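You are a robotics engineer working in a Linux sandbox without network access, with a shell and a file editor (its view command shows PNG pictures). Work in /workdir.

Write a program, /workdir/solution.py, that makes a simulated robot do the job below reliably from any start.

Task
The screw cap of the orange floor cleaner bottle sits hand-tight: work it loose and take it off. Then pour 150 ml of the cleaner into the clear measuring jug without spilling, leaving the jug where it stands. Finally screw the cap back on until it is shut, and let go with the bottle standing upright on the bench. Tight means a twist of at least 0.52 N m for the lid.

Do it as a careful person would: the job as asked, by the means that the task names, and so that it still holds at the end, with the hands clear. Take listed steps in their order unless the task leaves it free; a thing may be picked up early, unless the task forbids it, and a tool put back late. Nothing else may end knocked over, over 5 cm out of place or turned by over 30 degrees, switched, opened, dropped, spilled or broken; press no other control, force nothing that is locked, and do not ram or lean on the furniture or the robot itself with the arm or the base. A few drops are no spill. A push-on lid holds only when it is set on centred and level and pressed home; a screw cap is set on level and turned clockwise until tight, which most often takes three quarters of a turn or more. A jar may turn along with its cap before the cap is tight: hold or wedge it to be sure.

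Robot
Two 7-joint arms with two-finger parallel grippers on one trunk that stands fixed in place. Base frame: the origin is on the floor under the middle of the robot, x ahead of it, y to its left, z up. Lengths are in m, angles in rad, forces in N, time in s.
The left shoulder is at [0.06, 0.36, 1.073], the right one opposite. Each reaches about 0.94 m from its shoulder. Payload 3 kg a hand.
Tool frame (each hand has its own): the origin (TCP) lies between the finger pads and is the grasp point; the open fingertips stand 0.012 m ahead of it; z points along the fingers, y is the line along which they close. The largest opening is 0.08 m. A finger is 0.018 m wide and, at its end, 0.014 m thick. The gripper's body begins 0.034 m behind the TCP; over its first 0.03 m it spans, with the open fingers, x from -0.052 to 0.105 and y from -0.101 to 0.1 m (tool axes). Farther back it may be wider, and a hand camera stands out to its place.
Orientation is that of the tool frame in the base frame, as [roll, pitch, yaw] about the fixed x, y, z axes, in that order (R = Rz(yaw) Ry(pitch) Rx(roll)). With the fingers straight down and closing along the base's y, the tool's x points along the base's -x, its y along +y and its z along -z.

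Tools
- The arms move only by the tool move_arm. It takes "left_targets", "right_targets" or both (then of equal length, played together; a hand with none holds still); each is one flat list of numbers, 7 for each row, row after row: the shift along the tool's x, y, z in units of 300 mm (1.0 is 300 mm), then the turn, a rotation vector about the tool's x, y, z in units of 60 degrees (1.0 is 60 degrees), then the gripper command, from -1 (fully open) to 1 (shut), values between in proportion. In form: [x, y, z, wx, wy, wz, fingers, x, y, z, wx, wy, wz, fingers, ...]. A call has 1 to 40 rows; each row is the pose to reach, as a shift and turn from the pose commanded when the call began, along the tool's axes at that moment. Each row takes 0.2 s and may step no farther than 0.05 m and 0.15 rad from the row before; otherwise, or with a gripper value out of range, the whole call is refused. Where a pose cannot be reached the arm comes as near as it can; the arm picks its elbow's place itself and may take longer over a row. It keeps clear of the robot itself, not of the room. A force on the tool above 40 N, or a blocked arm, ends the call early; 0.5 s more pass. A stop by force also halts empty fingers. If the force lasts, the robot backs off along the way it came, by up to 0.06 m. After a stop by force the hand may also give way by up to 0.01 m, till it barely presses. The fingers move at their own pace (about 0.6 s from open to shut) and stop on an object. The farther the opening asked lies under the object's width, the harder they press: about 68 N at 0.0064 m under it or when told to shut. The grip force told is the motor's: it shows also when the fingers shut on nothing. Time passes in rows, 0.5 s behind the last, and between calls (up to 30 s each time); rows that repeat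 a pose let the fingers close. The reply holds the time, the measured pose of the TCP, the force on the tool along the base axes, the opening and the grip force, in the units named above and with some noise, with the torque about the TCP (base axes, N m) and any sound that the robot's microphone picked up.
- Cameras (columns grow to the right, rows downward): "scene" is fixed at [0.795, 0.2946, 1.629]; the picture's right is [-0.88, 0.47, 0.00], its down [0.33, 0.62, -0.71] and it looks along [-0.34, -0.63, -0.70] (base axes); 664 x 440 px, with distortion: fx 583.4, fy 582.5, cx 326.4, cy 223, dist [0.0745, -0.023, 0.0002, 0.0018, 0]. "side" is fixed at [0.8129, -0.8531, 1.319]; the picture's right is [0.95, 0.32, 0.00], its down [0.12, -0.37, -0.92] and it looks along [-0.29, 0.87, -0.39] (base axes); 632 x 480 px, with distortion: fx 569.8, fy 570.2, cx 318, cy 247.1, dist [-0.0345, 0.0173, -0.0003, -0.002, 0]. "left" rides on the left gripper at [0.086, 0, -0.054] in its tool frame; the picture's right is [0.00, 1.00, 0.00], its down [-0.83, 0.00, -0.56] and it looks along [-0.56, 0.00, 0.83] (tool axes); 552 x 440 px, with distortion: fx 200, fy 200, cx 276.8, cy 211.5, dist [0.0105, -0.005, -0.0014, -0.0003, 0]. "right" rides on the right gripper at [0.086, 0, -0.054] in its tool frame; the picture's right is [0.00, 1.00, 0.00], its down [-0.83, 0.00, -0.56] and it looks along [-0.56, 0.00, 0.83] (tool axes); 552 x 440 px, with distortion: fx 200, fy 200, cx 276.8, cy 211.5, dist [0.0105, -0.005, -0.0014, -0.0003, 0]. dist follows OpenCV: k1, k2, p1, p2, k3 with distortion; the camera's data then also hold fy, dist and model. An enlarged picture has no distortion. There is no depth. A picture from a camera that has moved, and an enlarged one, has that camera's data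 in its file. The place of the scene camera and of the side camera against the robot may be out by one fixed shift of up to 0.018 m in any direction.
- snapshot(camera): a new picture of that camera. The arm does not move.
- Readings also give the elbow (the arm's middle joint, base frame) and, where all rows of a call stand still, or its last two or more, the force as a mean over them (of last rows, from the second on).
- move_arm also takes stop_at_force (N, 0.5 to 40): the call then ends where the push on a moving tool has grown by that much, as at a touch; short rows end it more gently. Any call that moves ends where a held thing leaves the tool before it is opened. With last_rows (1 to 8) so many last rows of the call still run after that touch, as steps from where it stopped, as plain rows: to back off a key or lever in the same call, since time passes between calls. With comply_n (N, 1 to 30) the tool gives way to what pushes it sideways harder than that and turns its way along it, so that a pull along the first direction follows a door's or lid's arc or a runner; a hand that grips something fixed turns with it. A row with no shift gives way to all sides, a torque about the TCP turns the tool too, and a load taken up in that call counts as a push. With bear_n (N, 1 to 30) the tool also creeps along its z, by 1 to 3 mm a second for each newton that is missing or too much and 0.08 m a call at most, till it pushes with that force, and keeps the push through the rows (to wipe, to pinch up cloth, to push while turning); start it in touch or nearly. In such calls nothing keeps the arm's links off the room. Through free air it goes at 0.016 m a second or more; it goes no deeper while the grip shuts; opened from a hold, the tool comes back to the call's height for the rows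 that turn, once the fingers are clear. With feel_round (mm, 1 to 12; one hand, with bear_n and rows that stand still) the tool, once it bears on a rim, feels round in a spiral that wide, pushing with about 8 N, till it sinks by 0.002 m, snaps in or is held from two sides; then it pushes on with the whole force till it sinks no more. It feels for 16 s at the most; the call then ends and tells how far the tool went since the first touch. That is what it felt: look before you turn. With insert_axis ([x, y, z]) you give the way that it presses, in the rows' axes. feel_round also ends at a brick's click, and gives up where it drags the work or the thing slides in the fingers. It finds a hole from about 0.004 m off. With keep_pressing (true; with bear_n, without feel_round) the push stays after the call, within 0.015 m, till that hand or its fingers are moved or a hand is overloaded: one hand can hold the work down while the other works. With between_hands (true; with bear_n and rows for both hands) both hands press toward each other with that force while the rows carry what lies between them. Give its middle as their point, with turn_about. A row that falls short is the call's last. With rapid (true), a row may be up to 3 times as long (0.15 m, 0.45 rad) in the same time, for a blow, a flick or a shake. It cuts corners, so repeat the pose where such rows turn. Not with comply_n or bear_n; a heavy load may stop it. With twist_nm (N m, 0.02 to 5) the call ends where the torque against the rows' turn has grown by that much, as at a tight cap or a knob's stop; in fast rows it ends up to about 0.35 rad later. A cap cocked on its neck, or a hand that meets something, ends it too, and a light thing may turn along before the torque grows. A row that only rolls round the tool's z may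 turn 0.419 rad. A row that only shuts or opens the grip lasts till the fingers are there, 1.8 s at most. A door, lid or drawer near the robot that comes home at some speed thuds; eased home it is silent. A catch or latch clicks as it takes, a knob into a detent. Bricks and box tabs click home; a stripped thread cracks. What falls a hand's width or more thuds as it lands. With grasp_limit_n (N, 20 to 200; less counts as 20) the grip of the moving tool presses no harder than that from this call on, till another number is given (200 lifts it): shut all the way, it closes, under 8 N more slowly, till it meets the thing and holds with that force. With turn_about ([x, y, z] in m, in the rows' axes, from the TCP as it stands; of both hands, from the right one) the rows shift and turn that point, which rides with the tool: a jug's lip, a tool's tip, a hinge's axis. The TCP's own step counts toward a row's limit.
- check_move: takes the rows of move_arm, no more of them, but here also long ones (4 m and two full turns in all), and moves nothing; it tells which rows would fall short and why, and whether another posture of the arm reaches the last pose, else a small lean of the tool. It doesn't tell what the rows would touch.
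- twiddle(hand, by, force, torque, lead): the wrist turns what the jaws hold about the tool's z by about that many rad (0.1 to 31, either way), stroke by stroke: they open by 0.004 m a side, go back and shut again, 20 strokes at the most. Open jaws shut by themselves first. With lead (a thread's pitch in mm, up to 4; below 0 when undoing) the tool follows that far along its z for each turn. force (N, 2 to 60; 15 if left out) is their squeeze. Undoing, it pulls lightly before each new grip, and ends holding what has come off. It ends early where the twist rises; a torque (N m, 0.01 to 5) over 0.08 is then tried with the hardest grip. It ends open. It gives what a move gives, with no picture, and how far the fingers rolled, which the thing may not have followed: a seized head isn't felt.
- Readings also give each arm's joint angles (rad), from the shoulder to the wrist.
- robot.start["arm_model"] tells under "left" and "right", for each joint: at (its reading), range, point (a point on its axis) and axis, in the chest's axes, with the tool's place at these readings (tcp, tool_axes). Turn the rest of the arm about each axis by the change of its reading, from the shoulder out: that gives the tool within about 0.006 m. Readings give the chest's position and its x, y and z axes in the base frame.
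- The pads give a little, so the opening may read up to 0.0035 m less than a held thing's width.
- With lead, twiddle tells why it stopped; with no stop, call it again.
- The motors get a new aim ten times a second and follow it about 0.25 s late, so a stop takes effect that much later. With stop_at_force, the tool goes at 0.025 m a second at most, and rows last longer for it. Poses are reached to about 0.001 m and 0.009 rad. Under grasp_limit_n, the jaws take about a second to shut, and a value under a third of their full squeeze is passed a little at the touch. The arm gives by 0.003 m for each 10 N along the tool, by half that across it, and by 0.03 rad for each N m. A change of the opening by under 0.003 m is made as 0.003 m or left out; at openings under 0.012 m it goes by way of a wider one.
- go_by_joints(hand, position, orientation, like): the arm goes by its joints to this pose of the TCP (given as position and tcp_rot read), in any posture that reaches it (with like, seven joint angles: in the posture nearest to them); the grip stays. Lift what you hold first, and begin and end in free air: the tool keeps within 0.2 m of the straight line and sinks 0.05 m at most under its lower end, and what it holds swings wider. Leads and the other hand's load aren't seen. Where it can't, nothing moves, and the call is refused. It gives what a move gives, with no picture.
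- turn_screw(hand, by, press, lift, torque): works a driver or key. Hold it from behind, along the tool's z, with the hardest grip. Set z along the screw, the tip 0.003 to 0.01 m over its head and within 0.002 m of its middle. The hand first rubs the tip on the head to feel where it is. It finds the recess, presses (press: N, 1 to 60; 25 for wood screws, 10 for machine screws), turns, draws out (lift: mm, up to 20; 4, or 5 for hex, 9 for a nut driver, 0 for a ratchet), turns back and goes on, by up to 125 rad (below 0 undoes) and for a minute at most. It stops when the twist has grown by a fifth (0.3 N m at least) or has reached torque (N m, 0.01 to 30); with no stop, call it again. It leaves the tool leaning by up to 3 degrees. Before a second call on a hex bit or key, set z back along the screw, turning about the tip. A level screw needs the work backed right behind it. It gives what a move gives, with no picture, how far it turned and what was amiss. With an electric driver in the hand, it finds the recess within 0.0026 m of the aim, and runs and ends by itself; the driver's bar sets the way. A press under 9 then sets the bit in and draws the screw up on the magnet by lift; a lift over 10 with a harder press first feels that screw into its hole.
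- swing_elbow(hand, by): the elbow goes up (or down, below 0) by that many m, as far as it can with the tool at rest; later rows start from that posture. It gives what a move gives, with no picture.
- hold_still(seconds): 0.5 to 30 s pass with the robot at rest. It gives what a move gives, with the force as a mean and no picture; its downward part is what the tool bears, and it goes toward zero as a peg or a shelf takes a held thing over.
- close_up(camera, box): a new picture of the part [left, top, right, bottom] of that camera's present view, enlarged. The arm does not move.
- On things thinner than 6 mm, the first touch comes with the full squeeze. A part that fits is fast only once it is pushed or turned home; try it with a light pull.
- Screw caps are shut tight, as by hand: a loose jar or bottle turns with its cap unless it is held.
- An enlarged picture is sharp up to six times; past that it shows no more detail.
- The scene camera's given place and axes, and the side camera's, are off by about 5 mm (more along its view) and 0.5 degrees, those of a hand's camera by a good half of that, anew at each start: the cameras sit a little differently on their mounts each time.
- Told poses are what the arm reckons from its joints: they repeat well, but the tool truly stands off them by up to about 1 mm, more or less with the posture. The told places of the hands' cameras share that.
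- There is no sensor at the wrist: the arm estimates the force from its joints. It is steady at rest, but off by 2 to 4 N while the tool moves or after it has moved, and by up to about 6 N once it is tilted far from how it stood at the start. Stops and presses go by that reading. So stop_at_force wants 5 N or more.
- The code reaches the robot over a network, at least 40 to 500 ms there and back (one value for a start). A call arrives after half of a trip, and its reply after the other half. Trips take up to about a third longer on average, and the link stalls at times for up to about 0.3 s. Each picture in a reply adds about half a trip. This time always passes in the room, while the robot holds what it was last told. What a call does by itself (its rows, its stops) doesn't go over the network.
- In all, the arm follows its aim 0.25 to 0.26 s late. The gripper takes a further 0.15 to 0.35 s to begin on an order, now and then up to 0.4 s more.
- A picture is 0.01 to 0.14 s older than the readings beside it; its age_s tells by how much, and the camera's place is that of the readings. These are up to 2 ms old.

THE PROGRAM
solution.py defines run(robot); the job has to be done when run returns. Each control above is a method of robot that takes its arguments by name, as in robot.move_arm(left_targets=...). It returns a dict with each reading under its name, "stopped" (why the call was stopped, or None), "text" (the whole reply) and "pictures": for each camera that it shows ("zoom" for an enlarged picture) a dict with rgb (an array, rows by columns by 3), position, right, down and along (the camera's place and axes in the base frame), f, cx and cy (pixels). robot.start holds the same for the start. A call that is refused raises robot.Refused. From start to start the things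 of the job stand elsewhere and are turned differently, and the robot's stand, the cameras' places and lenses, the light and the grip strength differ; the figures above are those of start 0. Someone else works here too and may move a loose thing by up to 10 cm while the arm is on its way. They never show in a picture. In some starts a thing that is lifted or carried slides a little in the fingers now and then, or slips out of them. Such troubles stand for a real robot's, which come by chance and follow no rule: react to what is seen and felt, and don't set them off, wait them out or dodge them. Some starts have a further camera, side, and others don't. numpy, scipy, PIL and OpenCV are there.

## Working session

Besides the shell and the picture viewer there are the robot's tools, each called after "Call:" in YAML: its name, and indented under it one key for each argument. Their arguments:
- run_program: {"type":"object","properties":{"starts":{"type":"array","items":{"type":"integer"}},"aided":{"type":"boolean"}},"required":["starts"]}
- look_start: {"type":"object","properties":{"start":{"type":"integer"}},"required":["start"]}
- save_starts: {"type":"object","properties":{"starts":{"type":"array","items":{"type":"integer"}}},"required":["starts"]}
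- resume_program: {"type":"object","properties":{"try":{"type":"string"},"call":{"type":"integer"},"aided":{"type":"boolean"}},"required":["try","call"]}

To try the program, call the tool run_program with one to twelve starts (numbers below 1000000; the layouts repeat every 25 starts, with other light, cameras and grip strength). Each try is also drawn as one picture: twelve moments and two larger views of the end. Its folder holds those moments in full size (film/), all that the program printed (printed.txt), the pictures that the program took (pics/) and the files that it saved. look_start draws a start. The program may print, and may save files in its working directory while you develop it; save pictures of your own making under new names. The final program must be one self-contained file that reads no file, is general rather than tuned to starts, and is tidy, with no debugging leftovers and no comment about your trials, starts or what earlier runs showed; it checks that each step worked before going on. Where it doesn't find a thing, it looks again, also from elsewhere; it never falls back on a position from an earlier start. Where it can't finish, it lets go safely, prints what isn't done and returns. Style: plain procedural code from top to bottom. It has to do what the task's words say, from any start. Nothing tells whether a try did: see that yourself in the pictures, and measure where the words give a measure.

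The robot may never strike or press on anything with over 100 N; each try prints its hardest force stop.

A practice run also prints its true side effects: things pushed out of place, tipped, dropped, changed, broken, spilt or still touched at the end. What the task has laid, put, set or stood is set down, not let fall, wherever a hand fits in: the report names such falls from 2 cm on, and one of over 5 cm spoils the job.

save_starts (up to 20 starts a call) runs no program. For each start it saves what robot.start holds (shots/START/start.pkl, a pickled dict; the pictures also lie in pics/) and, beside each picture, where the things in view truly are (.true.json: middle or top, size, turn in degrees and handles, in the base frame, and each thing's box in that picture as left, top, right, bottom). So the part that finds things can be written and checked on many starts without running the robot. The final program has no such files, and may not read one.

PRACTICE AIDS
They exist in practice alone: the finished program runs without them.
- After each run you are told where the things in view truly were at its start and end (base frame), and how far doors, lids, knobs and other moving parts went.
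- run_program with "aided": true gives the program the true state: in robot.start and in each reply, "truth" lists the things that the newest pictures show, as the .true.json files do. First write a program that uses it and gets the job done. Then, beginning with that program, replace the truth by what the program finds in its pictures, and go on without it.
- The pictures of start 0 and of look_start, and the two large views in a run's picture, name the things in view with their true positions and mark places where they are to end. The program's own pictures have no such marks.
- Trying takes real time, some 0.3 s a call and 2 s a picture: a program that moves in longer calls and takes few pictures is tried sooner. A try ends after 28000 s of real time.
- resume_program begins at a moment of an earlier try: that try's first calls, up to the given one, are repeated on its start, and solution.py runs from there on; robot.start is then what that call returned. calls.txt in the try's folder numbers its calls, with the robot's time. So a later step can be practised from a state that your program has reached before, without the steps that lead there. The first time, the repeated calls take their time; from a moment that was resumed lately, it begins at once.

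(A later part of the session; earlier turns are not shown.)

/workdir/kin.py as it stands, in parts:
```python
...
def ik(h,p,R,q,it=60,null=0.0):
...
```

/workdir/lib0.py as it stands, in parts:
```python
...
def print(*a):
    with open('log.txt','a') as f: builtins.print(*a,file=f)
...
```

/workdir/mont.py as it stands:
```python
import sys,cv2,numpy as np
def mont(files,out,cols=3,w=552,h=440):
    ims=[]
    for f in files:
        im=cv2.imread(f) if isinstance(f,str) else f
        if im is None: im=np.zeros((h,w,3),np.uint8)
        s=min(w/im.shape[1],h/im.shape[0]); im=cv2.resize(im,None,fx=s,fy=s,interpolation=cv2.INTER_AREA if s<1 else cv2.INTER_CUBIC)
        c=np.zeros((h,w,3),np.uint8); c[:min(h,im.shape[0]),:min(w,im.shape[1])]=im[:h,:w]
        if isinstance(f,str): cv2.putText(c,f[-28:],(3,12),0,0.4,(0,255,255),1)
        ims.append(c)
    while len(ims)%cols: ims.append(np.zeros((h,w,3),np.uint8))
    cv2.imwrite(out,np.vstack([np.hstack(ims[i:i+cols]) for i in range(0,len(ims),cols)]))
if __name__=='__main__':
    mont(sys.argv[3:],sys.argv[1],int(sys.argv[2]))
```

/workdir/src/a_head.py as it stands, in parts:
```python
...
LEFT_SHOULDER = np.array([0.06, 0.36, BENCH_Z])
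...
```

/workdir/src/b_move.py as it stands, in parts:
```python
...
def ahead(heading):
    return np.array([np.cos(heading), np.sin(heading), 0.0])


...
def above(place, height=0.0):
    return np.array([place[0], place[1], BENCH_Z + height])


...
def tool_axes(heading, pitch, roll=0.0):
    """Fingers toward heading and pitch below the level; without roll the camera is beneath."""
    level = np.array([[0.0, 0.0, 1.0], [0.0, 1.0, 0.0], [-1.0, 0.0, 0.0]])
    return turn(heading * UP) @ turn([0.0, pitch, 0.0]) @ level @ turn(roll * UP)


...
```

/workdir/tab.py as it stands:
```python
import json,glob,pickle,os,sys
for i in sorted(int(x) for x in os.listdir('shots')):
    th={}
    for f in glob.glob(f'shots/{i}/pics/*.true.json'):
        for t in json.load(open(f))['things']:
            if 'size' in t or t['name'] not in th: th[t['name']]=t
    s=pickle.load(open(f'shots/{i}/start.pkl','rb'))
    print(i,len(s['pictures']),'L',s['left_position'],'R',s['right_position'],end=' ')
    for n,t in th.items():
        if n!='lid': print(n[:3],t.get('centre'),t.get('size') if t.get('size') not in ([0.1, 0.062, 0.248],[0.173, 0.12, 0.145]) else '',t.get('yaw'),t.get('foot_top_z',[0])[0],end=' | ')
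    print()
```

```bash
cd /workdir && tail -32 runs/014_start8/log.txt | cut -c1-250; cat runs/014_start8/printed.txt; python3 sm.py runs/012_* runs/013_* runs/014_*; grep -l "left the tool" runs/*/log.txt runs/*/printed.txt 2>/dev/null
```

```text
L t=70 p=[0.6458, 0.0952, 1.0034] F=[1.5, -0.1, -1.3] Tz=0.34 w=0.0387 q=[0.2, 0.4, 0.3, 1.8, -0.1, 1.0, -0.1] 
L t=74 p=[0.646, 0.0956, 1.0038] F=[0.3, 1.9, 2.0] Tz=0.10 w=0.0385 q=[0.3, 0.3, 0.2, 1.8, -0.1, 1.0, 0.6] 
L t=92 p=[0.644, 0.0958, 1.0109] F=[0.1, 0.3, -1.5] Tz=-0.10 w=0.0392 q=[0.4, 0.3, 0.0, 1.8, -0.0, 1.0, 1.8] it has come off its thread and is still held EXTRA {'fingers rolled': -4.363, 'strokes': 2}
L t=94 p=[0.644, 0.0958, 1.011] F=[0.0, 0.4, -1.6] Tz=-0.10 w=0.0387 q=[0.4, 0.3, 0.0, 1.8, -0.0, 1.0, 1.8] 
L t=96 p=[0.6462, 0.0954, 1.0352] F=[-0.6, -0.2, 0.1] Tz=-0.21 w=0.0387 q=[0.4, 0.3, 0.0, 1.7, -0.0, 1.1, 1.8] 
L t=96 p=[0.6462, 0.0954, 1.0352] F=[-0.5, -0.1, -0.1] Tz=-0.21 w=0.0387 q=[0.4, 0.3, 0.0, 1.7, -0.0, 1.1, 1.8] 
L t=101 p=[0.6461, 0.0954, 1.0354] F=[-1.8, -1.0, -1.3] Tz=0.03 w=0.0387 q=[0.2, 0.3, 0.2, 1.7, -0.1, 1.1, 0.1] 
L t=104 p=[0.6974, 0.2867, 1.0345] F=[-1.3, 0.9, -1.5] Tz=0.02 w=0.0387 q=[-0.1, 0.3, 0.2, 1.7, -0.1, 1.1, -1.3] 
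L t=105 p=[0.6974, 0.2866, 1.0346] F=[-1.2, 0.7, -1.5] Tz=0.02 w=0.0387 q=[-0.1, 0.3, 0.2, 1.7, -0.1, 1.1, -1.3] 
L t=108 p=[0.6974, 0.2878, 0.8006] F=[-1.2, -0.3, -0.6] Tz=0.26 w=0.0387 q=[-0.0, 0.7, 0.2, 1.8, -0.2, 0.6, -1.3] 
L t=109 p=[0.6973, 0.2878, 0.8007] F=[-1.0, -0.2, -0.6] Tz=0.25 w=0.0387 q=[-0.0, 0.7, 0.2, 1.8, -0.2, 0.6, -1.3] 
L t=112 p=[0.6977, 0.288, 0.7754] F=[-0.5, 0.8, -0.1] Tz=0.14 w=0.0387 q=[-0.0, 0.7, 0.2, 1.8, -0.2, 0.6, -1.3] stopped in row 14 (left hand): the force on the tool changed by as much as was asked; the commanded pose now l
L t=114 p=[0.6977, 0.288, 0.7754] F=[-0.5, 0.7, -0.3] Tz=0.15 w=0.0796 q=[-0.0, 0.7, 0.2, 1.8, -0.2, 0.6, -1.3] 
L t=115 p=[0.697, 0.2877, 0.8599] F=[-0.4, 0.6, -1.4] Tz=-0.10 w=0.0796 q=[-0.1, 0.6, 0.2, 1.9, -0.1, 0.7, -1.3] 
L t=118 p=[0.697, 0.2876, 1.1] F=[1.6, 2.5, -1.6] Tz=-0.13 w=0.0796 q=[-0.1, 0.3, 0.2, 1.6, -0.1, 1.2, -1.4] 
L t=120 p=[0.6658, 0.3167, 1.1197] F=[0.0, 0.6, -0.6] Tz=0.08 w=0.0796 q=[-0.3, 0.1, 0.2, 1.8, 0.5, 1.2, -1.7] 
# 16 grip [-0.0201, -0.0004, 0.1007] [-0.0004, -0.0002, 0.0] 0.964 OFF [0.7, 0.3, -0.4] yaw 0 tilt 0.4/0
R t=121 p=[0.6256, 0.0961, 0.8764] F=[1.2, -1.2, -3.7] Tz=0.11 w=0.0590 q=[0.6, 0.8, 0.3, 1.8, -2.3, 1.2, -0.5] 
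R t=122 p=[0.6257, 0.0962, 0.8763] F=[1.2, -1.2, -3.6] Tz=0.10 w=0.0590 q=[0.6, 0.8, 0.3, 1.8, -2.3, 1.2, -0.5] 
# 17 grip [-0.0199, -0.0006, 0.1004] [0.0013, -0.0063, 0.0009] 0.9644 OFF [0.6, 0.8, -0.1] yaw 1 tilt 0.4/0
R t=125 p=[0.6251, 0.0955, 1.0448] F=[3.4, -0.9, -4.9] Tz=0.23 w=0.0603 q=[0.6, 0.4, 0.3, 1.9, -2.1, 1.1, -0.7] 
# 18 grip [-0.0162, -0.0003, 0.1213] [0.0003, 0.0496, 0.0005] 0.3435 OFF [2.4, 1.0, 37.7] yaw -0 tilt 3.1/3
# 18 TROUBLE the bottle is not to be seen in the right hand
L t=126 p=[0.6657, 0.3168, 1.1198] F=[0.4, 1.0, -0.7] Tz=0.09 w=0.0796 q=[-0.3, 0.1, 0.2, 1.8, 0.5, 1.2, -1.7] 
L t=127 p=[0.6658, 0.3167, 1.1603] F=[0.2, 2.1, -0.3] Tz=-0.11 w=0.0796 q=[-0.3, 0.1, 0.2, 1.7, 0.5, 1.3, -1.7] 
R t=128 p=[0.6251, 0.0956, 1.0452] F=[2.6, -1.2, -4.7] Tz=0.31 w=0.0603 q=[0.6, 0.4, 0.3, 1.9, -2.1, 1.1, -0.7] 
L t=129 p=[0.661, 0.3206, 1.1207] F=[0.9, 0.7, -1.0] Tz=-0.13 w=0.0796 q=[-0.3, 0.1, 0.2, 1.8, 0.5, 1.2, -1.7] 
R t=130 p=[0.6176, 0.1004, 1.0599] F=[4.0, 0.3, -4.0] Tz=-0.01 w=0.0603 q=[0.6, 0.4, 0.3, 1.9, -2.1, 1.1, -0.8] 
R t=138 p=[0.6179, 0.1001, 0.9915] F=[1.3, -0.9, -2.4] Tz=0.33 w=0.0603 q=[0.6, 0.5, 0.3, 1.9, -2.2, 1.2, -0.7] 
R t=144 p=[0.6177, 0.1014, 0.9209] F=[3.0, -0.9, -1.8] Tz=0.27 w=0.0603 q=[0.6, 0.7, 0.3, 1.9, -2.2, 1.2, -0.6] stopped in row 27 (right hand): the force on the tool changed by as much as was asked; the commanded pose now 
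R t=146 p=[0.6171, 0.1005, 0.921] F=[1.9, 0.3, -1.2] Tz=0.16 w=0.0801 q=[0.6, 0.7, 0.3, 1.9, -2.2, 1.2, -0.6] 
R t=148 p=[0.5181, 0.1009, 0.9578] F=[3.3, -1.0, -1.0] Tz=0.19 w=0.0801 q=[0.7, 0.5, 0.4, 2.1, -2.1, 1.3, -0.6] 
Stopped: the bottle is not to be seen in the right hand.
Not done: pour 150 ml, screw the cap back on.
012_start0 edge 0.604 neck[-0.1,-0.8,0.0] roll-4.4 onset 88.5 151ml neck[-0.3,-0.0,0.0] inhand[-2.5,1.8,1.8] roll14.0 roll12.8
012_start3 edge 0.6 neck[-0.9,0.3,-0.0] roll-4.4 19:jug0.48[-2.5,-11.1] 20:grip0.57[-1.0,-1.0,2.1] onset 88.5 149ml neck[-0.2,-0.4,-0.0] inhand[-2.2,0.7,1.1] roll4.6
012_start4 edge 0.604 neck[-0.6,0.1,-0.0] roll-4.5 onset 90.0 155ml neck[-0.3,0.1,0.0] L-LOST@[0.7142,0.2255,1.0497] neck[-0.6,-0.9,-0.0] L-LOST@[0.7385,0.3118,0.913] inhand[-2.1,0.9,1.6] roll14.0 roll14.0 91 TROUBLE the left hand does not reach [0.69 0.12 1.07]
013_start4 inhand[-1.5,0.6,0.3] 1 ONRIM inhand[-1.5,-0.1,0.2] 2 ONRIM inhand[-0.9,-0.2,-0.2] 3 ONRIM inhand[-1.5,0.4,0.9] 4 ONRIM inhand[-1.0,-0.4,0.2] 5 ONRIM inhand[-0.5,0.2,-0.0] 6 ONRIM roll4.6
014_start11 edge 0.554 neck[0.9,0.6,-0.1] neck[0.8,0.5,-0.1] z0.1/0.61 roll-4.5 onset 91.5 145ml neck[1.5,1.3,-0.0] inhand[-0.2,0.9,0.2] z4.6/0.64 roll4.8 z0.6/0.62
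014_start5 edge 0.65 neck[-0.6,0.5,0.0] neck[-0.6,0.6,0.0] z0.3/0.64 roll-4.5 L-heard: 'thud, thud, thud'} onset 88.5 161ml 71 TROUBLE the cap is not to be seen on the bench
014_start6 edge 0.604 neck[-0.2,0.1,-0.0] neck[-0.3,0.0,-0.0] z0.1/0.63 roll-4.5 onset 90.0 152ml neck[-0.4,0.2,0.0] inhand[-1.0,1.0,0.5] z3.2/0.67 roll4.5 z0.1/0.64
014_start7 edge 0.604 neck[0.4,0.4,-0.0] neck[0.3,0.4,-0.0] z0.1/0.61 roll-4.5 onset 88.5 154ml neck[-0.0,1.1,0.0] inhand[-0.3,0.2,0.1] z3.3/0.66 roll4.4 z0.4/0.63
014_start8 edge 0.556 neck[1.2,0.4,0.0] neck[1.1,0.4,0.0] z0.7/0.63 roll-4.4 18:grip0.34[2.4,1.0,37.7] 18 TROUBLE the bottle is not to be seen in the right hand
014_start9 edge 0.602 neck[0.2,-1.0,0.0] neck[-0.9,-0.9,0.0] z0.3/0.62 roll-4.2 18 TROUBLE the left hand does not reach [ 0.76 -0.1 1.12] neck[-0.2,-0.5,0.0] inhand[0.0,-0.4,-0.6] z3.1/0.65 roll4.6 z-0.2/0.63
runs/010_start1/log.txt
runs/011_start0/log.txt
runs/012_start4/log.txt
```

```bash
cd /workdir && grep -h -B3 -A2 "left the tool" runs/0{03,04,05,06,07,08,09,10,11,12}*/log.txt 2>/dev/null | cut -c1-240 | head -80; python3 tab.py | head -40
```

```text
R t=240 p=[0.619, 0.098, 1.035] e=1.8/0.014 F=[2.1, 1.4, -6.0] Tz=0.01 w=0.0573 q=[0.6, 0.4, 0.3, 1.9, -2.1, 1.1, -0.7] 
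R t=243 p=[0.619, 0.098, 0.884] e=1.7/0.014 F=[0.4, 2.2, -3.4] Tz=-0.01 w=0.0568 q=[0.6, 0.7, 0.3, 1.9, -2.3, 1.3, -0.6] 
R t=245 p=[0.618, 0.098, 0.884] e=0.0/0.000 F=[0.0, 2.0, -1.8] Tz=-0.15 w=0.0568 q=[0.6, 0.7, 0.3, 1.9, -2.3, 1.3, -0.6] stopped in row 6 (right hand): the force on the tool changed by as much as was asked; the commanded pose now l
L t=248 p=[0.643, 0.131, 1.077] e=0.0/0.000 F=[2.2, 0.8, -0.6] Tz=-0.10 w=0.0000 q=[0.0, 0.2, 0.4, 1.8, -0.0, 1.1, -0.8] stopped in row 7 (left hand): the held thing left the tool; the commanded pose is now the measured one EXTRA {'heard': 
L t=249 p=[0.641, 0.097, 1.07] e=0.7/0.005 F=[0.0, -0.4, 0.3] Tz=-0.08 w=0.0000 q=[0.1, 0.3, 0.4, 1.7, -0.1, 1.2, -0.7] 
# pic 49 mouth_a ('flo', [0.651, 0.098, 0.888], 0.0, 7) ('mea', [0.659, -0.28, 0.832], -105.0, 0) ('lid', [0.656, 0.183, 0.772], 128.0, 0)
--
L t=88 p=[0.692, 0.0935, 1.0098] F=[-1.7, 1.7, -1.6] Tz=0.03 w=0.0391 q=[0.5, 0.5, -0.1, 1.6, 0.1, 1.1, 1.9] it has come off its thread and is still held EXTRA {'fingers rolled': -4.538, 'strokes': 2}
L t=89 p=[0.692, 0.0935, 1.0097] F=[-1.6, 1.7, -1.6] Tz=0.02 w=0.0389 q=[0.5, 0.5, -0.1, 1.6, 0.1, 1.1, 1.9] 
L t=91 p=[0.6922, 0.0946, 1.0451] F=[-0.3, 2.2, -0.9] Tz=0.06 w=0.0389 q=[0.5, 0.4, -0.1, 1.5, 0.1, 1.2, 1.9] 
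L t=97 p=[0.7339, 0.2534, 1.0456] F=[-0.7, 1.7, -0.2] Tz=0.05 w=0.0000 q=[0.1, 0.4, 0.1, 1.5, -0.1, 1.2, -0.8] stopped in row 26 (left hand): the held thing left the tool; the commanded pose is now the measured one EXTRA {'heard': 'thud'}
L t=99 p=[0.7421, 0.2852, 1.0455] F=[0.7, 0.0, -0.2] Tz=-0.05 w=0.0000 q=[-0.0, 0.5, 0.2, 1.5, -0.1, 1.2, -1.3] 
L t=102 p=[0.7428, 0.286, 0.8045] F=[-0.2, -0.1, 0.4] Tz=0.17 w=0.0000 q=[-0.0, 0.8, 0.1, 1.6, -0.2, 0.7, -1.3] 
--
L t=273 p=[0.7358, 0.3241, 0.7997] F=[0.9, -0.6, -0.9] Tz=-0.27 w=0.0389 q=[-0.2, 0.8, 0.3, 1.7, -0.3, 0.7, -1.2] 
L t=276 p=[0.7357, 0.3244, 1.0502] F=[0.6, -0.5, -1.9] Tz=-0.18 w=0.0386 q=[-0.3, 0.4, 0.4, 1.5, -0.2, 1.2, -1.3] 
L t=277 p=[0.7356, 0.3245, 1.0498] F=[0.6, -0.5, -2.0] Tz=-0.18 w=0.0386 q=[-0.3, 0.4, 0.4, 1.5, -0.2, 1.2, -1.3] 
L t=279 p=[0.7142, 0.2255, 1.0497] F=[1.4, 0.1, 0.3] Tz=-0.26 w=0.0000 q=[-0.2, 0.4, 0.4, 1.6, -0.2, 1.2, -0.8] stopped in row 6 (left hand): the held thing left the tool; the commanded pose is now the measured one EXTRA {'heard': 'thud'}
L t=280 p=[0.714, 0.2252, 1.0498] F=[-0.3, -0.7, 0.1] Tz=-0.13 w=0.0800 q=[-0.2, 0.4, 0.4, 1.6, -0.2, 1.2, -0.7] 
L t=281 p=[0.714, 0.2253, 1.0498] F=[-0.4, -0.7, 0.1] Tz=-0.12 w=0.0800 q=[-0.2, 0.4, 0.4, 1.6, -0.2, 1.2, -0.7] 
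--
L t=370 p=[0.7394, 0.3117, 0.7746] F=[0.2, -0.7, 0.2] Tz=-0.02 w=0.0389 q=[-0.3, 0.9, 0.4, 1.6, -0.5, 0.7, -1.2] 
L t=371 p=[0.7385, 0.3121, 0.7999] F=[-0.1, -1.6, -1.8] Tz=-0.19 w=0.0389 q=[-0.3, 0.8, 0.4, 1.6, -0.5, 0.8, -1.2] 
L t=372 p=[0.7386, 0.3121, 0.7998] F=[-0.3, -1.6, -1.6] Tz=-0.19 w=0.0389 q=[-0.3, 0.8, 0.4, 1.6, -0.5, 0.8, -1.2] 
L t=374 p=[0.7385, 0.3118, 0.913] F=[-0.2, -0.3, -0.8] Tz=-0.19 w=0.0000 q=[-0.4, 0.6, 0.5, 1.7, -0.4, 0.9, -1.2] stopped in row 7 (left hand): the held thing left the tool; the commanded pose is now the measured one
L t=376 p=[0.7385, 0.3118, 0.9129] F=[-0.2, -0.3, -0.8] Tz=-0.19 w=0.0798 q=[-0.4, 0.6, 0.5, 1.7, -0.4, 0.9, -1.2] 
L t=377 p=[0.7385, 0.3118, 0.9129] F=[-0.2, -0.3, -0.8] Tz=-0.20 w=0.0798 q=[-0.4, 0.6, 0.5, 1.7, -0.4, 0.9, -1.2] 
0 4 L [0.4783, 0.0803, 1.2319] R [0.5435, -0.4139, 1.2355] flo [0.676, -0.081, 0.884]  177.0 0.76 | mea [0.711, -0.26, 0.832]  107.0 0.76 | 
1 4 L [0.4965, 0.2756, 1.2286] R [0.4986, -0.147, 1.1556] flo [0.789, 0.212, 0.884]  7.0 0.76 | mea [0.659, -0.28, 0.832]  -105.0 0.76 | 
2 4 L [0.5249, 0.2284, 1.1772] R [0.5399, -0.34, 1.145] flo [0.891, -0.023, 0.884]  134.0 0.76 | mea [0.745, -0.229, 0.832]  166.0 0.76 | 
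3 4 L [0.4792, 0.2013, 1.1867] R [0.5737, -0.2104, 1.1442] flo [0.74, 0.146, 0.884]  -13.0 0.76 | mea [0.78, -0.276, 0.832]  177.0 0.76 | 
4 4 L [0.4873, 0.238, 1.2007] R [0.482, -0.1802, 1.2453] flo [0.823, 0.145, 0.884]  25.0 0.76 | mea [0.798, -0.183, 0.832]  -66.0 0.76 | 
5 4 L [0.4714, 0.1164, 1.2033] R [0.4884, -0.3376, 1.1997] flo [0.724, -0.037, 0.884]  110.0 0.76 | mea [0.835, -0.227, 0.832]  -5.0 0.76 | 
6 4 L [0.5937, 0.269, 1.1727] R [0.4856, -0.1911, 1.2181] flo [0.668, 0.162, 0.884]  -67.0 0.76 | mea [0.776, -0.172, 0.832]  -107.0 0.76 | ret [0.915, 0.385, 0.945] None None 0 | 
7 4 L [0.517, 0.264, 1.1714] R [0.495, -0.1801, 1.2219] flo [0.806, 0.156, 0.884]  -170.0 0.76 | mea [0.743, -0.092, 0.832]  -143.0 0.76 | 
8 4 L [0.4915, 0.39, 1.2367] R [0.5566, -0.0435, 1.1434] flo [0.655, 0.32, 0.884]  -121.0 0.76 | mea [0.635, -0.225, 0.832]  -172.0 0.76 | 
9 4 L [0.498, 0.1589, 1.1818] R [0.458, -0.2334, 1.1972] flo [0.863, -0.004, 0.884]  -169.0 0.76 | mea [0.777, -0.367, 0.832]  -85.0 0.76 | 
10 4 L [0.5963, 0.2083, 1.1876] R [0.5034, -0.1939, 1.2453] flo [0.697, 0.105, 0.884]  -105.0 0.76 | mea [0.763, -0.276, 0.832]  123.0 0.76 | ret [0.915, 0.385, 0.945] None None 0 | 
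11 4 L [0.3761, 0.4055, 1.1852] R [0.5755, -0.0198, 1.1838] flo [0.641, 0.308, 0.884]  -115.0 0.76 | mea [0.764, -0.008, 0.832]  -60.0 0.76 | 
12 4 L [0.4843, 0.454, 1.1685] R [0.534, -0.0669, 1.2404] flo [0.734, 0.395, 0.884]  -160.0 0.76 | mea [0.799, -0.185, 0.832]  47.0 0.76 | 
13 4 L [0.5212, 0.231, 1.2128] R [0.4823, -0.1808, 1.1659] flo [0.773, 0.098, 0.884]  -167.0 0.76 | mea [0.701, -0.175, 0.832]  28.0 0.76 | 
14 4 L [0.5538, 0.1627, 1.1868] R [0.5334, -0.1975, 1.1487] flo [0.641, 0.075, 0.884]  -103.0 0.76 | mea [0.763, -0.332, 0.832]  -69.0 0.76 | 
15 4 L [0.469, 0.2712, 1.159] R [0.6505, -0.1773, 1.2231] flo [0.675, 0.082, 0.884]  -74.0 0.76 | mea [0.706, -0.097, 0.832]  -110.0 0.76 | 
16 4 L [0.5946, 0.2337, 1.1945] R [0.5928, -0.3001, 1.2099] flo [0.775, 0.03, 0.884]  159.0 0.76 | mea [0.836, -0.17, 0.832]  87.0 0.76 | 
17 4 L [0.3866, 0.3467, 1.2081] R [0.5598, 0.0002, 1.2332] flo [0.788, 0.337, 0.884]  -18.0 0.76 | mea [0.739, 0.068, 0.832]  115.0 0.76 | 
18 4 L [0.4815, 0.4285, 1.1453] R [0.5247, -0.0402, 1.1592] flo [0.878, 0.302, 0.884]  150.0 0.76 | mea [0.797, -0.091, 0.832]  -73.0 0.76 | 
19 4 L [0.5403, 0.1305, 1.1787] R [0.4523, -0.3134, 1.1442] flo [0.746, -0.099, 0.884]  -55.0 0.76 | mea [0.694, -0.323, 0.832]  -133.0 0.76 | 
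20 4 L [0.4479, 0.3716, 1.1912] R [0.5255, -0.0475, 1.2079] flo [0.785, 0.308, 0.884]  47.0 0.76 | mea [0.761, -0.024, 0.832]  -158.0 0.76 | 
21 4 L [0.6584, 0.2015, 1.2059] R [0.5255, -0.3117, 1.1686] flo [0.774, 0.116, 0.884]  149.0 0.76 | mea [0.693, -0.5, 0.832]  -87.0 0.76 | ret [0.915, 0.385, 0.945] None None 0 | 
22 4 L [0.4543, 0.4338, 1.1648] R [0.5971, -0.0803, 1.2027] flo [0.815, 0.435, 0.884]  -61.0 0.76 | mea [0.804, -0.216, 0.832]  118.0 0.76 | 
23 4 L [0.5961, 0.2328, 1.2187] R [0.51, -0.2398, 1.2127] flo [0.828, 0.136, 0.884]  44.0 0.76 | mea [0.727, -0.283, 0.832]  59.0 0.76 | ret [0.915, 0.385, 0.945] None None 0 | 
24 4 L [0.5282, 0.244, 1.1569] R [0.5939, -0.2367, 1.229] flo [0.665, 0.121, 0.884]  176.0 0.76 | mea [0.805, -0.289, 0.832]  -130.0 0.76 | 
25 4 L [0.5303, 0.1004, 1.1804] R [0.4493, -0.2855, 1.233] flo [0.676, -0.081, 0.884]  177.0 0.76 | mea [0.711, -0.26, 0.832]  107.0 0.76 | 
26 4 L [0.4879, 0.2819, 1.162] R [0.5729, -0.165, 1.1617] flo [0.789, 0.212, 0.884]  7.0 0.76 | mea [0.659, -0.28, 0.832]  -105.0 0.76 | ret [0.865, 0.385, 0.945] None None 0 | 
27 4 L [0.5346, 0.1569, 1.1638] R [0.5284, -0.252, 1.231] flo [0.891, -0.023, 0.884]  134.0 0.76 | mea [0.745, -0.229, 0.832]  166.0 0.76 | 
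28 4 L [0.4465, 0.2564, 1.1449] R [0.4688, -0.2152, 1.1642] flo [0.74, 0.146, 0.884]  -13.0 0.76 | mea [0.78, -0.276, 0.832]  177.0 0.76 | 
29 4 L [0.6062, 0.2658, 1.1565] R [0.6625, -0.1562, 1.183] flo [0.823, 0.145, 0.884]  25.0 0.76 | mea [0.798, -0.183, 0.832]  -66.0 0.76 | ret [0.915, 0.385, 0.945] None None 0 | 
```

```bash
cd /workdir && for r in 012_start0 012_start3 012_start4 014_start5 014_start6 014_start7 014_start11; do echo $r; grep -E " (pour|back|POURED) " runs/$r/log.txt | awk '{ if ($3=="pour") { if ($5>0) { if ($4!=l) printf "\n  %.2f:", $4; l=$4; printf " %.0f", $5 } } else printf " [%s %.0f]", $3, $4 }'; echo; done; grep -h "truly\|ml" runs/014_start5/printed.txt | head
```

```text
012_start0

  88.50: 3 3 3
  89.70: 11 14 14
  90.90: 32 59 67 73 80 92 94 90
  91.75: 106 114 117 112
  92.43: 130 139 148 [back 150] [POURED 151]
012_start3

  87.00: 0
  88.50: 4 4 4
  89.70: 14 20 20
  90.90: 43 52 54 54
  92.10: 78 94 103 117 120 122 122
  92.47: 139 [back 151] [POURED 149]
012_start4

  88.50: 0
  90.00: 4 4 4
  91.20: 25 14 14
  92.40: 58 75 84 92 98 105 105
  93.03: 114 122 122
  93.55: 134 146 [back 156] [POURED 155]
014_start5

  88.50: 1 1 1
  89.70: 7 10 10
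  90.90: 14 39 36
  92.10: 47 63 72 82 89 96 94
  92.90: 109 118 119 117
  93.48: 134 146 [back 164] [POURED 161]
014_start6

  90.00: 1 1 1
  91.20: 6 6 6
  92.40: 14 29 33 34
  93.60: 49 67 84 94 99 110 114 110
  94.10: 122 127 123
  94.56: 136 144 140
  94.74: 152 [back 152] [POURED 152]
014_start7

  88.50: 2 2 2
  89.70: 8 9 9
  90.90: 14 39 38
  92.10: 57 78 95 107 108
  92.65: 127 136 135
  92.84: 146 [back 154] [POURED 154]
014_start11

  90.00: 0
  91.50: 5 5 5
  92.70: 16 14 14
  93.90: 40 57 66 75 86 87
  94.79: 104 113 122 129 133 133
  95.02: 141 145 148 [back 148] [POURED 145]
The jug holds 161 ml.
```

```bash
cd /workdir && cat kin.py; cat k2.py | head -60; cat data.py
```

```text
import numpy as np,pickle
from lib0 import rv,Rz,tool,Rot
_s=pickle.load(open('/workdir/shots/0/start.pkl','rb')); M=_s['arm_model']; CH=np.array(_s['chest position'])
def rod(a,t):
    K=np.array([[0,-a[2],a[1]],[a[2],0,-a[0]],[-a[1],a[0],0]]); return np.eye(3)+np.sin(t)*K+(1-np.cos(t))*K@K
def fk(h,q):
    m=M[h]; R=np.eye(3); t=CH.copy(); P=[];A=[]
    for i in range(7):
        a=np.array(m['axis'][i]); a/=np.linalg.norm(a); p=np.array(m['point'][i])
        P.append(R@p+t); A.append(R@a); Q=rod(a,q[i]-m['at'][i]); t=t+R@(p-Q@p); R=R@Q
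    return R@np.array(m['tcp'])+t,R@np.array(m['tool_axes']).T,np.array(P),np.array(A)
def jac(h,q):
    p,R,P,A=fk(h,q); return p,R,np.vstack([np.cross(A,p-P).T,A.T])
def ik(h,p,R,q,it=60,null=0.0):
    lo,hi=np.array(M[h]['range']).T; q=np.array(q,float)
    for k in range(it):
        a,B,J=jac(h,q); e=np.r_[p-a,Rot.from_matrix(R@B.T).as_rotvec()]
        if np.linalg.norm(e)<1e-4 and (not null or k>it-10): break
        Ji=J.T@np.linalg.inv(J@J.T+1e-4*np.eye(6)); d=Ji@e
        if null and k<it-10:
            u=(q-(lo+hi)/2)/((hi-lo)/2); d+=(np.eye(7)-Ji@J)@(-null*u**5)
        d*=min(1,0.4/np.abs(d).max()); q=np.clip(q+d,lo,hi)
    return q,np.linalg.norm(e)
def margin(h,q):
    lo,hi=np.array(M[h]['range']).T; return np.minimum(q-lo,hi-q).min()
def sols(h,p,R,n=12,seed=0):
    rng=np.random.default_rng(seed); lo,hi=np.array(M[h]['range']).T; out=[]
    for k in range(n):
        q0=np.array(M[h]['at'])+(rng.normal(size=7)*[.5,.4,.5,.4,1.5,.7,1.5] if k else 0)
        q,e=ik(h,p,R,np.clip(q0,lo,hi),null=0.3)
        if e<2e-3 and not any(np.abs(q-o).max()<0.4 for o in out): out.append(q)
    return out
from kin import *
np.set_printoptions(precision=2,suppress=True,linewidth=200)
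def show(tag,h,p,R,q0):
    q,e=ik(h,np.array(p),R,q0,it=120,null=0.3); _,_,P,A=fk(h,q)
    print(tag,q,'e %.3f m %.2f'%(e,margin(h,q)),'sv %.3f'%np.linalg.svd(jac(h,q)[2])[1][-1],'elb',P[3],'wr',P[4]); return q
q0=np.array([1.09,0.88,-0.4,1.65,-2.1,0.94,-0.35])
r=np.radians
for xs in(0.63,0.73):
  for ys in(0.0,0.1,0.2,0.25):
    for yaw in(-20,0,15):
      R=tool(r(yaw),r(5),np.pi); show((xs,ys,yaw),'right',np.array([xs,ys,0.86])-0.023*R[:,2],R,q0)
print()
for j in[(0.693,-0.5),(0.635,-0.225),(0.835,-0.227),(0.777,-0.367),(0.739,0.068),(0.8,-0.09)]:
  az=np.arctan2(j[1]+0.36,j[0]-0.06)
  for off in(-55,-35):
    yaw=az+r(off); d=np.array([np.cos(yaw),np.sin(yaw),0]); s=np.array([-d[1],d[0],0]); R0=tool(yaw,r(5),np.pi)
    lip=R0.T@(np.array([0,0,0.148])+0.023*d+0.017*s); q=q0
    for tilt,h in((0,0.33),(60,0.2),(100,0.175)):
      R=rv(-d*r(tilt))@R0; q=show((j,off,tilt),'right',np.array([*j,0.76+h])-0.02*s-R@lip,R,q)
import pickle,glob,cv2,numpy as np,os
def load(f):
    d=pickle.load(open(f,'rb')); d['pic']['rgb']=cv2.imdecode(d['pic'].pop('png'),1); d['file']=f; return d
def find(run,tag): return [load(f) for f in sorted(glob.glob(f'/workdir/runs/{run}/p[0-9][0-9][0-9]_{tag}.pkl'))]
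def bgr(d,gain=1.5):
    im=np.clip(d['pic']['rgb'][:,:,::-1]*float(gain),0,255).astype(np.uint8).copy()
    cv2.putText(im,d['file'].split('runs/')[1][:-4],(3,14),0,0.5,(0,255,255),1); return im
```

```bash
cd /workdir && cat > k3.py <<'E'
from off import *
import kin
q0=np.array([0.1, 1.0, 0.7, 0.8, -0.1, 1.3, -1.1])
for pitch,h in ((1.0,0.36),(0.8,0.36),(0.7,0.34),(0.8,0.3),(0.55,0.2),(0.55,0.24),(0.45,0.22)):
    row=[]
    for az in (-25,-33,-40,-48):
      for head in (-1.2,-1.57,-1.9):
        best=0
        for d in np.arange(0.70,0.95,0.01):
            p=above(LEFT_SHOULDER+d*ahead(np.radians(az)),h)
            q,e=kin.ik('left',p,tool_axes(head,pitch),q0,it=80,null=0.3)
            if e<2e-3 and q[3]>0.55: best=d
        row.append(best)
    print(pitch,h,np.array(row).reshape(4,3).tolist())
print(kin.M['left']['range'])
E
python3 k3.py
```

```text
1.0 0.36 [[0.8500000000000001, 0.81, 0.77], [0.8600000000000001, 0.8300000000000001, 0.79], [0.8600000000000001, 0.8400000000000001, 0.8], [0.8700000000000001, 0.8500000000000001, 0.8200000000000001]]
0.8 0.36 [[0.8700000000000001, 0.8300000000000001, 0.78], [0.8800000000000001, 0.8500000000000001, 0.8], [0.8900000000000001, 0.8600000000000001, 0.8200000000000001], [0.9000000000000001, 0.8800000000000001, 0.8400000000000001]]
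0.7 0.34 [[0.8900000000000001, 0.8400000000000001, 0.78], [0.9000000000000001, 0.8600000000000001, 0.81], [0.9100000000000001, 0.8700000000000001, 0.8300000000000001], [0.9200000000000002, 0.8900000000000001, 0.8500000000000001]]
0.8 0.3 [[0.8800000000000001, 0.8400000000000001, 0.79], [0.9000000000000001, 0.8600000000000001, 0.81], [0.9000000000000001, 0.8700000000000001, 0.8300000000000001], [0.9100000000000001, 0.8900000000000001, 0.8500000000000001]]
0.55 0.2 [[0.9000000000000001, 0.8600000000000001, 0.8], [0.9200000000000002, 0.8800000000000001, 0.8300000000000001], [0.9200000000000002, 0.8900000000000001, 0.8500000000000001], [0.9300000000000002, 0.9100000000000001, 0.8700000000000001]]
0.55 0.24 [[0.9100000000000001, 0.8600000000000001, 0.8], [0.9200000000000002, 0.8800000000000001, 0.8300000000000001], [0.9300000000000002, 0.8900000000000001, 0.8500000000000001], [0.9300000000000002, 0.9100000000000001, 0.8700000000000001]]
0.45 0.22 [[0.9100000000000001, 0.8600000000000001, 0.8], [0.9200000000000002, 0.8800000000000001, 0.8300000000000001], [0.9300000000000002, 0.9000000000000001, 0.8500000000000001], [0.9300000000000002, 0.9100000000000001, 0.8700000000000001]]
[[-2.86234, 2.86234], [-1.72788, 1.72788], [-2.86234, 2.86234], [0.10472, 3.03687], [-2.86234, 2.86234], [-0.57596, 3.12414], [-3.64774, 2.07694]]
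```

```bash
cd /workdir && tail -14 runs/014_start11/log.txt | cut -c1-230; tail -5 runs/014_start7/log.txt | cut -c1-230; n=$(ls runs/014_start11/p*_sight_bottle.pkl | tail -1 | sed 's/.*\/p0*\([0-9]*\)_.*/\1/'); m=$(ls runs/014_start7/p*_sight_bottle.pkl | tail -1 | sed 's/.*\/p0*\([0-9]*\)_.*/\1/'); echo $n $m
```

```text
L t=315 p=[0.6353, 0.2311, 1.047] F=[-0.7, 1.2, 1.4] Tz=-0.20 w=0.0796 q=[-0.1, 0.2, 0.3, 2.0, -0.1, 1.0, -0.3] 
L t=318 p=[0.6337, 0.2305, 1.0075] F=[-2.4, 1.2, 1.3] Tz=0.14 w=0.0796 q=[-0.1, 0.2, 0.3, 2.0, -0.1, 0.9, -0.3] 
L t=320 p=[0.6337, 0.2305, 1.0073] F=[-2.1, 1.0, 1.3] Tz=0.13 w=0.0388 q=[-0.1, 0.2, 0.3, 2.0, -0.1, 0.9, -0.3] 
L t=359 p=[0.636, 0.2297, 1.005] F=[-1.1, 0.0, -0.2] Tz=0.02 w=0.0598 q=[-0.1, 0.2, 0.3, 2.0, -0.1, 0.9, -1.0] the twist at the wrist rose to the torque asked for EXTRA {'fingers rolled': 4.8, 'strokes': 5}
L t=360 p=[0.636, 0.2297, 1.005] F=[-1.0, 0.1, -0.2] Tz=0.01 w=0.0796 q=[-0.1, 0.2, 0.3, 2.0, -0.1, 0.9, -1.0] 
L t=362 p=[0.6365, 0.23, 1.0698] F=[0.0, 1.6, -1.3] Tz=-0.17 w=0.0796 q=[-0.1, 0.1, 0.3, 1.9, -0.1, 1.1, -1.1] 
L t=365 p=[0.636, 0.2297, 1.0706] F=[0.6, 2.1, -1.0] Tz=0.00 w=0.0796 q=[-0.0, 0.1, 0.2, 1.9, -0.0, 1.1, -0.0] 
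L t=369 p=[0.6407, 0.2321, 1.0696] F=[-1.5, 0.1, -0.8] Tz=-0.02 w=0.0796 q=[0.1, 0.1, 0.2, 1.9, -0.0, 1.1, 1.4] 
L t=375 p=[0.6404, 0.2325, 1.07] F=[-1.3, 0.4, -0.1] Tz=-0.11 w=0.0796 q=[-0.1, 0.1, 0.3, 1.9, -0.0, 1.1, -1.0] 
# 81 onneck [0.6372, 0.2314, 0.9886] 0.6199 OFF [1.2, 1.4, 0.6] yaw 89 tilt 0.0/1
R t=377 p=[0.6174, 0.2306, 0.86] F=[-0.1, -1.3, -0.5] Tz=0.13 w=0.0799 q=[0.8, 1.1, 0.3, 1.4, -2.2, 1.2, -0.8] 
R t=379 p=[0.4976, 0.2285, 0.9034] F=[1.9, -1.2, -0.6] Tz=0.16 w=0.0799 q=[0.8, 0.8, 0.4, 1.7, -2.1, 1.4, -0.7] 
# 82 bottle [0.6432, 0.2324, 0.76] 0.0054 0.9351 OFF [1.2, 1.4, 0.0] yaw 0 tilt 0.0/0
L t=381 p=[0.6396, 0.2329, 1.1803] F=[-0.2, 1.2, -0.7] Tz=-0.05 w=0.0796 q=[-0.1, 0.1, 0.3, 1.7, -0.0, 1.4, -1.0] 
# 73 onneck [0.6919, 0.2148, 0.9884] 0.6265 OFF [-0.1, 0.8, 0.4] yaw 88 tilt 0.0/0
R t=373 p=[0.6672, 0.2149, 0.8597] F=[-3.8, 2.2, -1.7] Tz=-0.18 w=0.0800 q=[0.7, 1.1, 0.3, 1.2, -2.2, 1.2, -0.8] 
R t=376 p=[0.5476, 0.2135, 0.9048] F=[-0.2, 4.8, -2.2] Tz=-0.50 w=0.0800 q=[0.8, 0.8, 0.4, 1.7, -2.1, 1.4, -0.7] 
# 74 bottle [0.6919, 0.2147, 0.76] -0.0189 0.948 OFF [-0.1, 0.7, 0.0] yaw -0 tilt 0.0/0
L t=378 p=[0.6905, 0.2149, 1.1804] F=[0.3, 0.8, -1.1] Tz=-0.30 w=0.0800 q=[-0.0, 0.3, 0.3, 1.4, -0.1, 1.4, -0.9] 
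82 74
```

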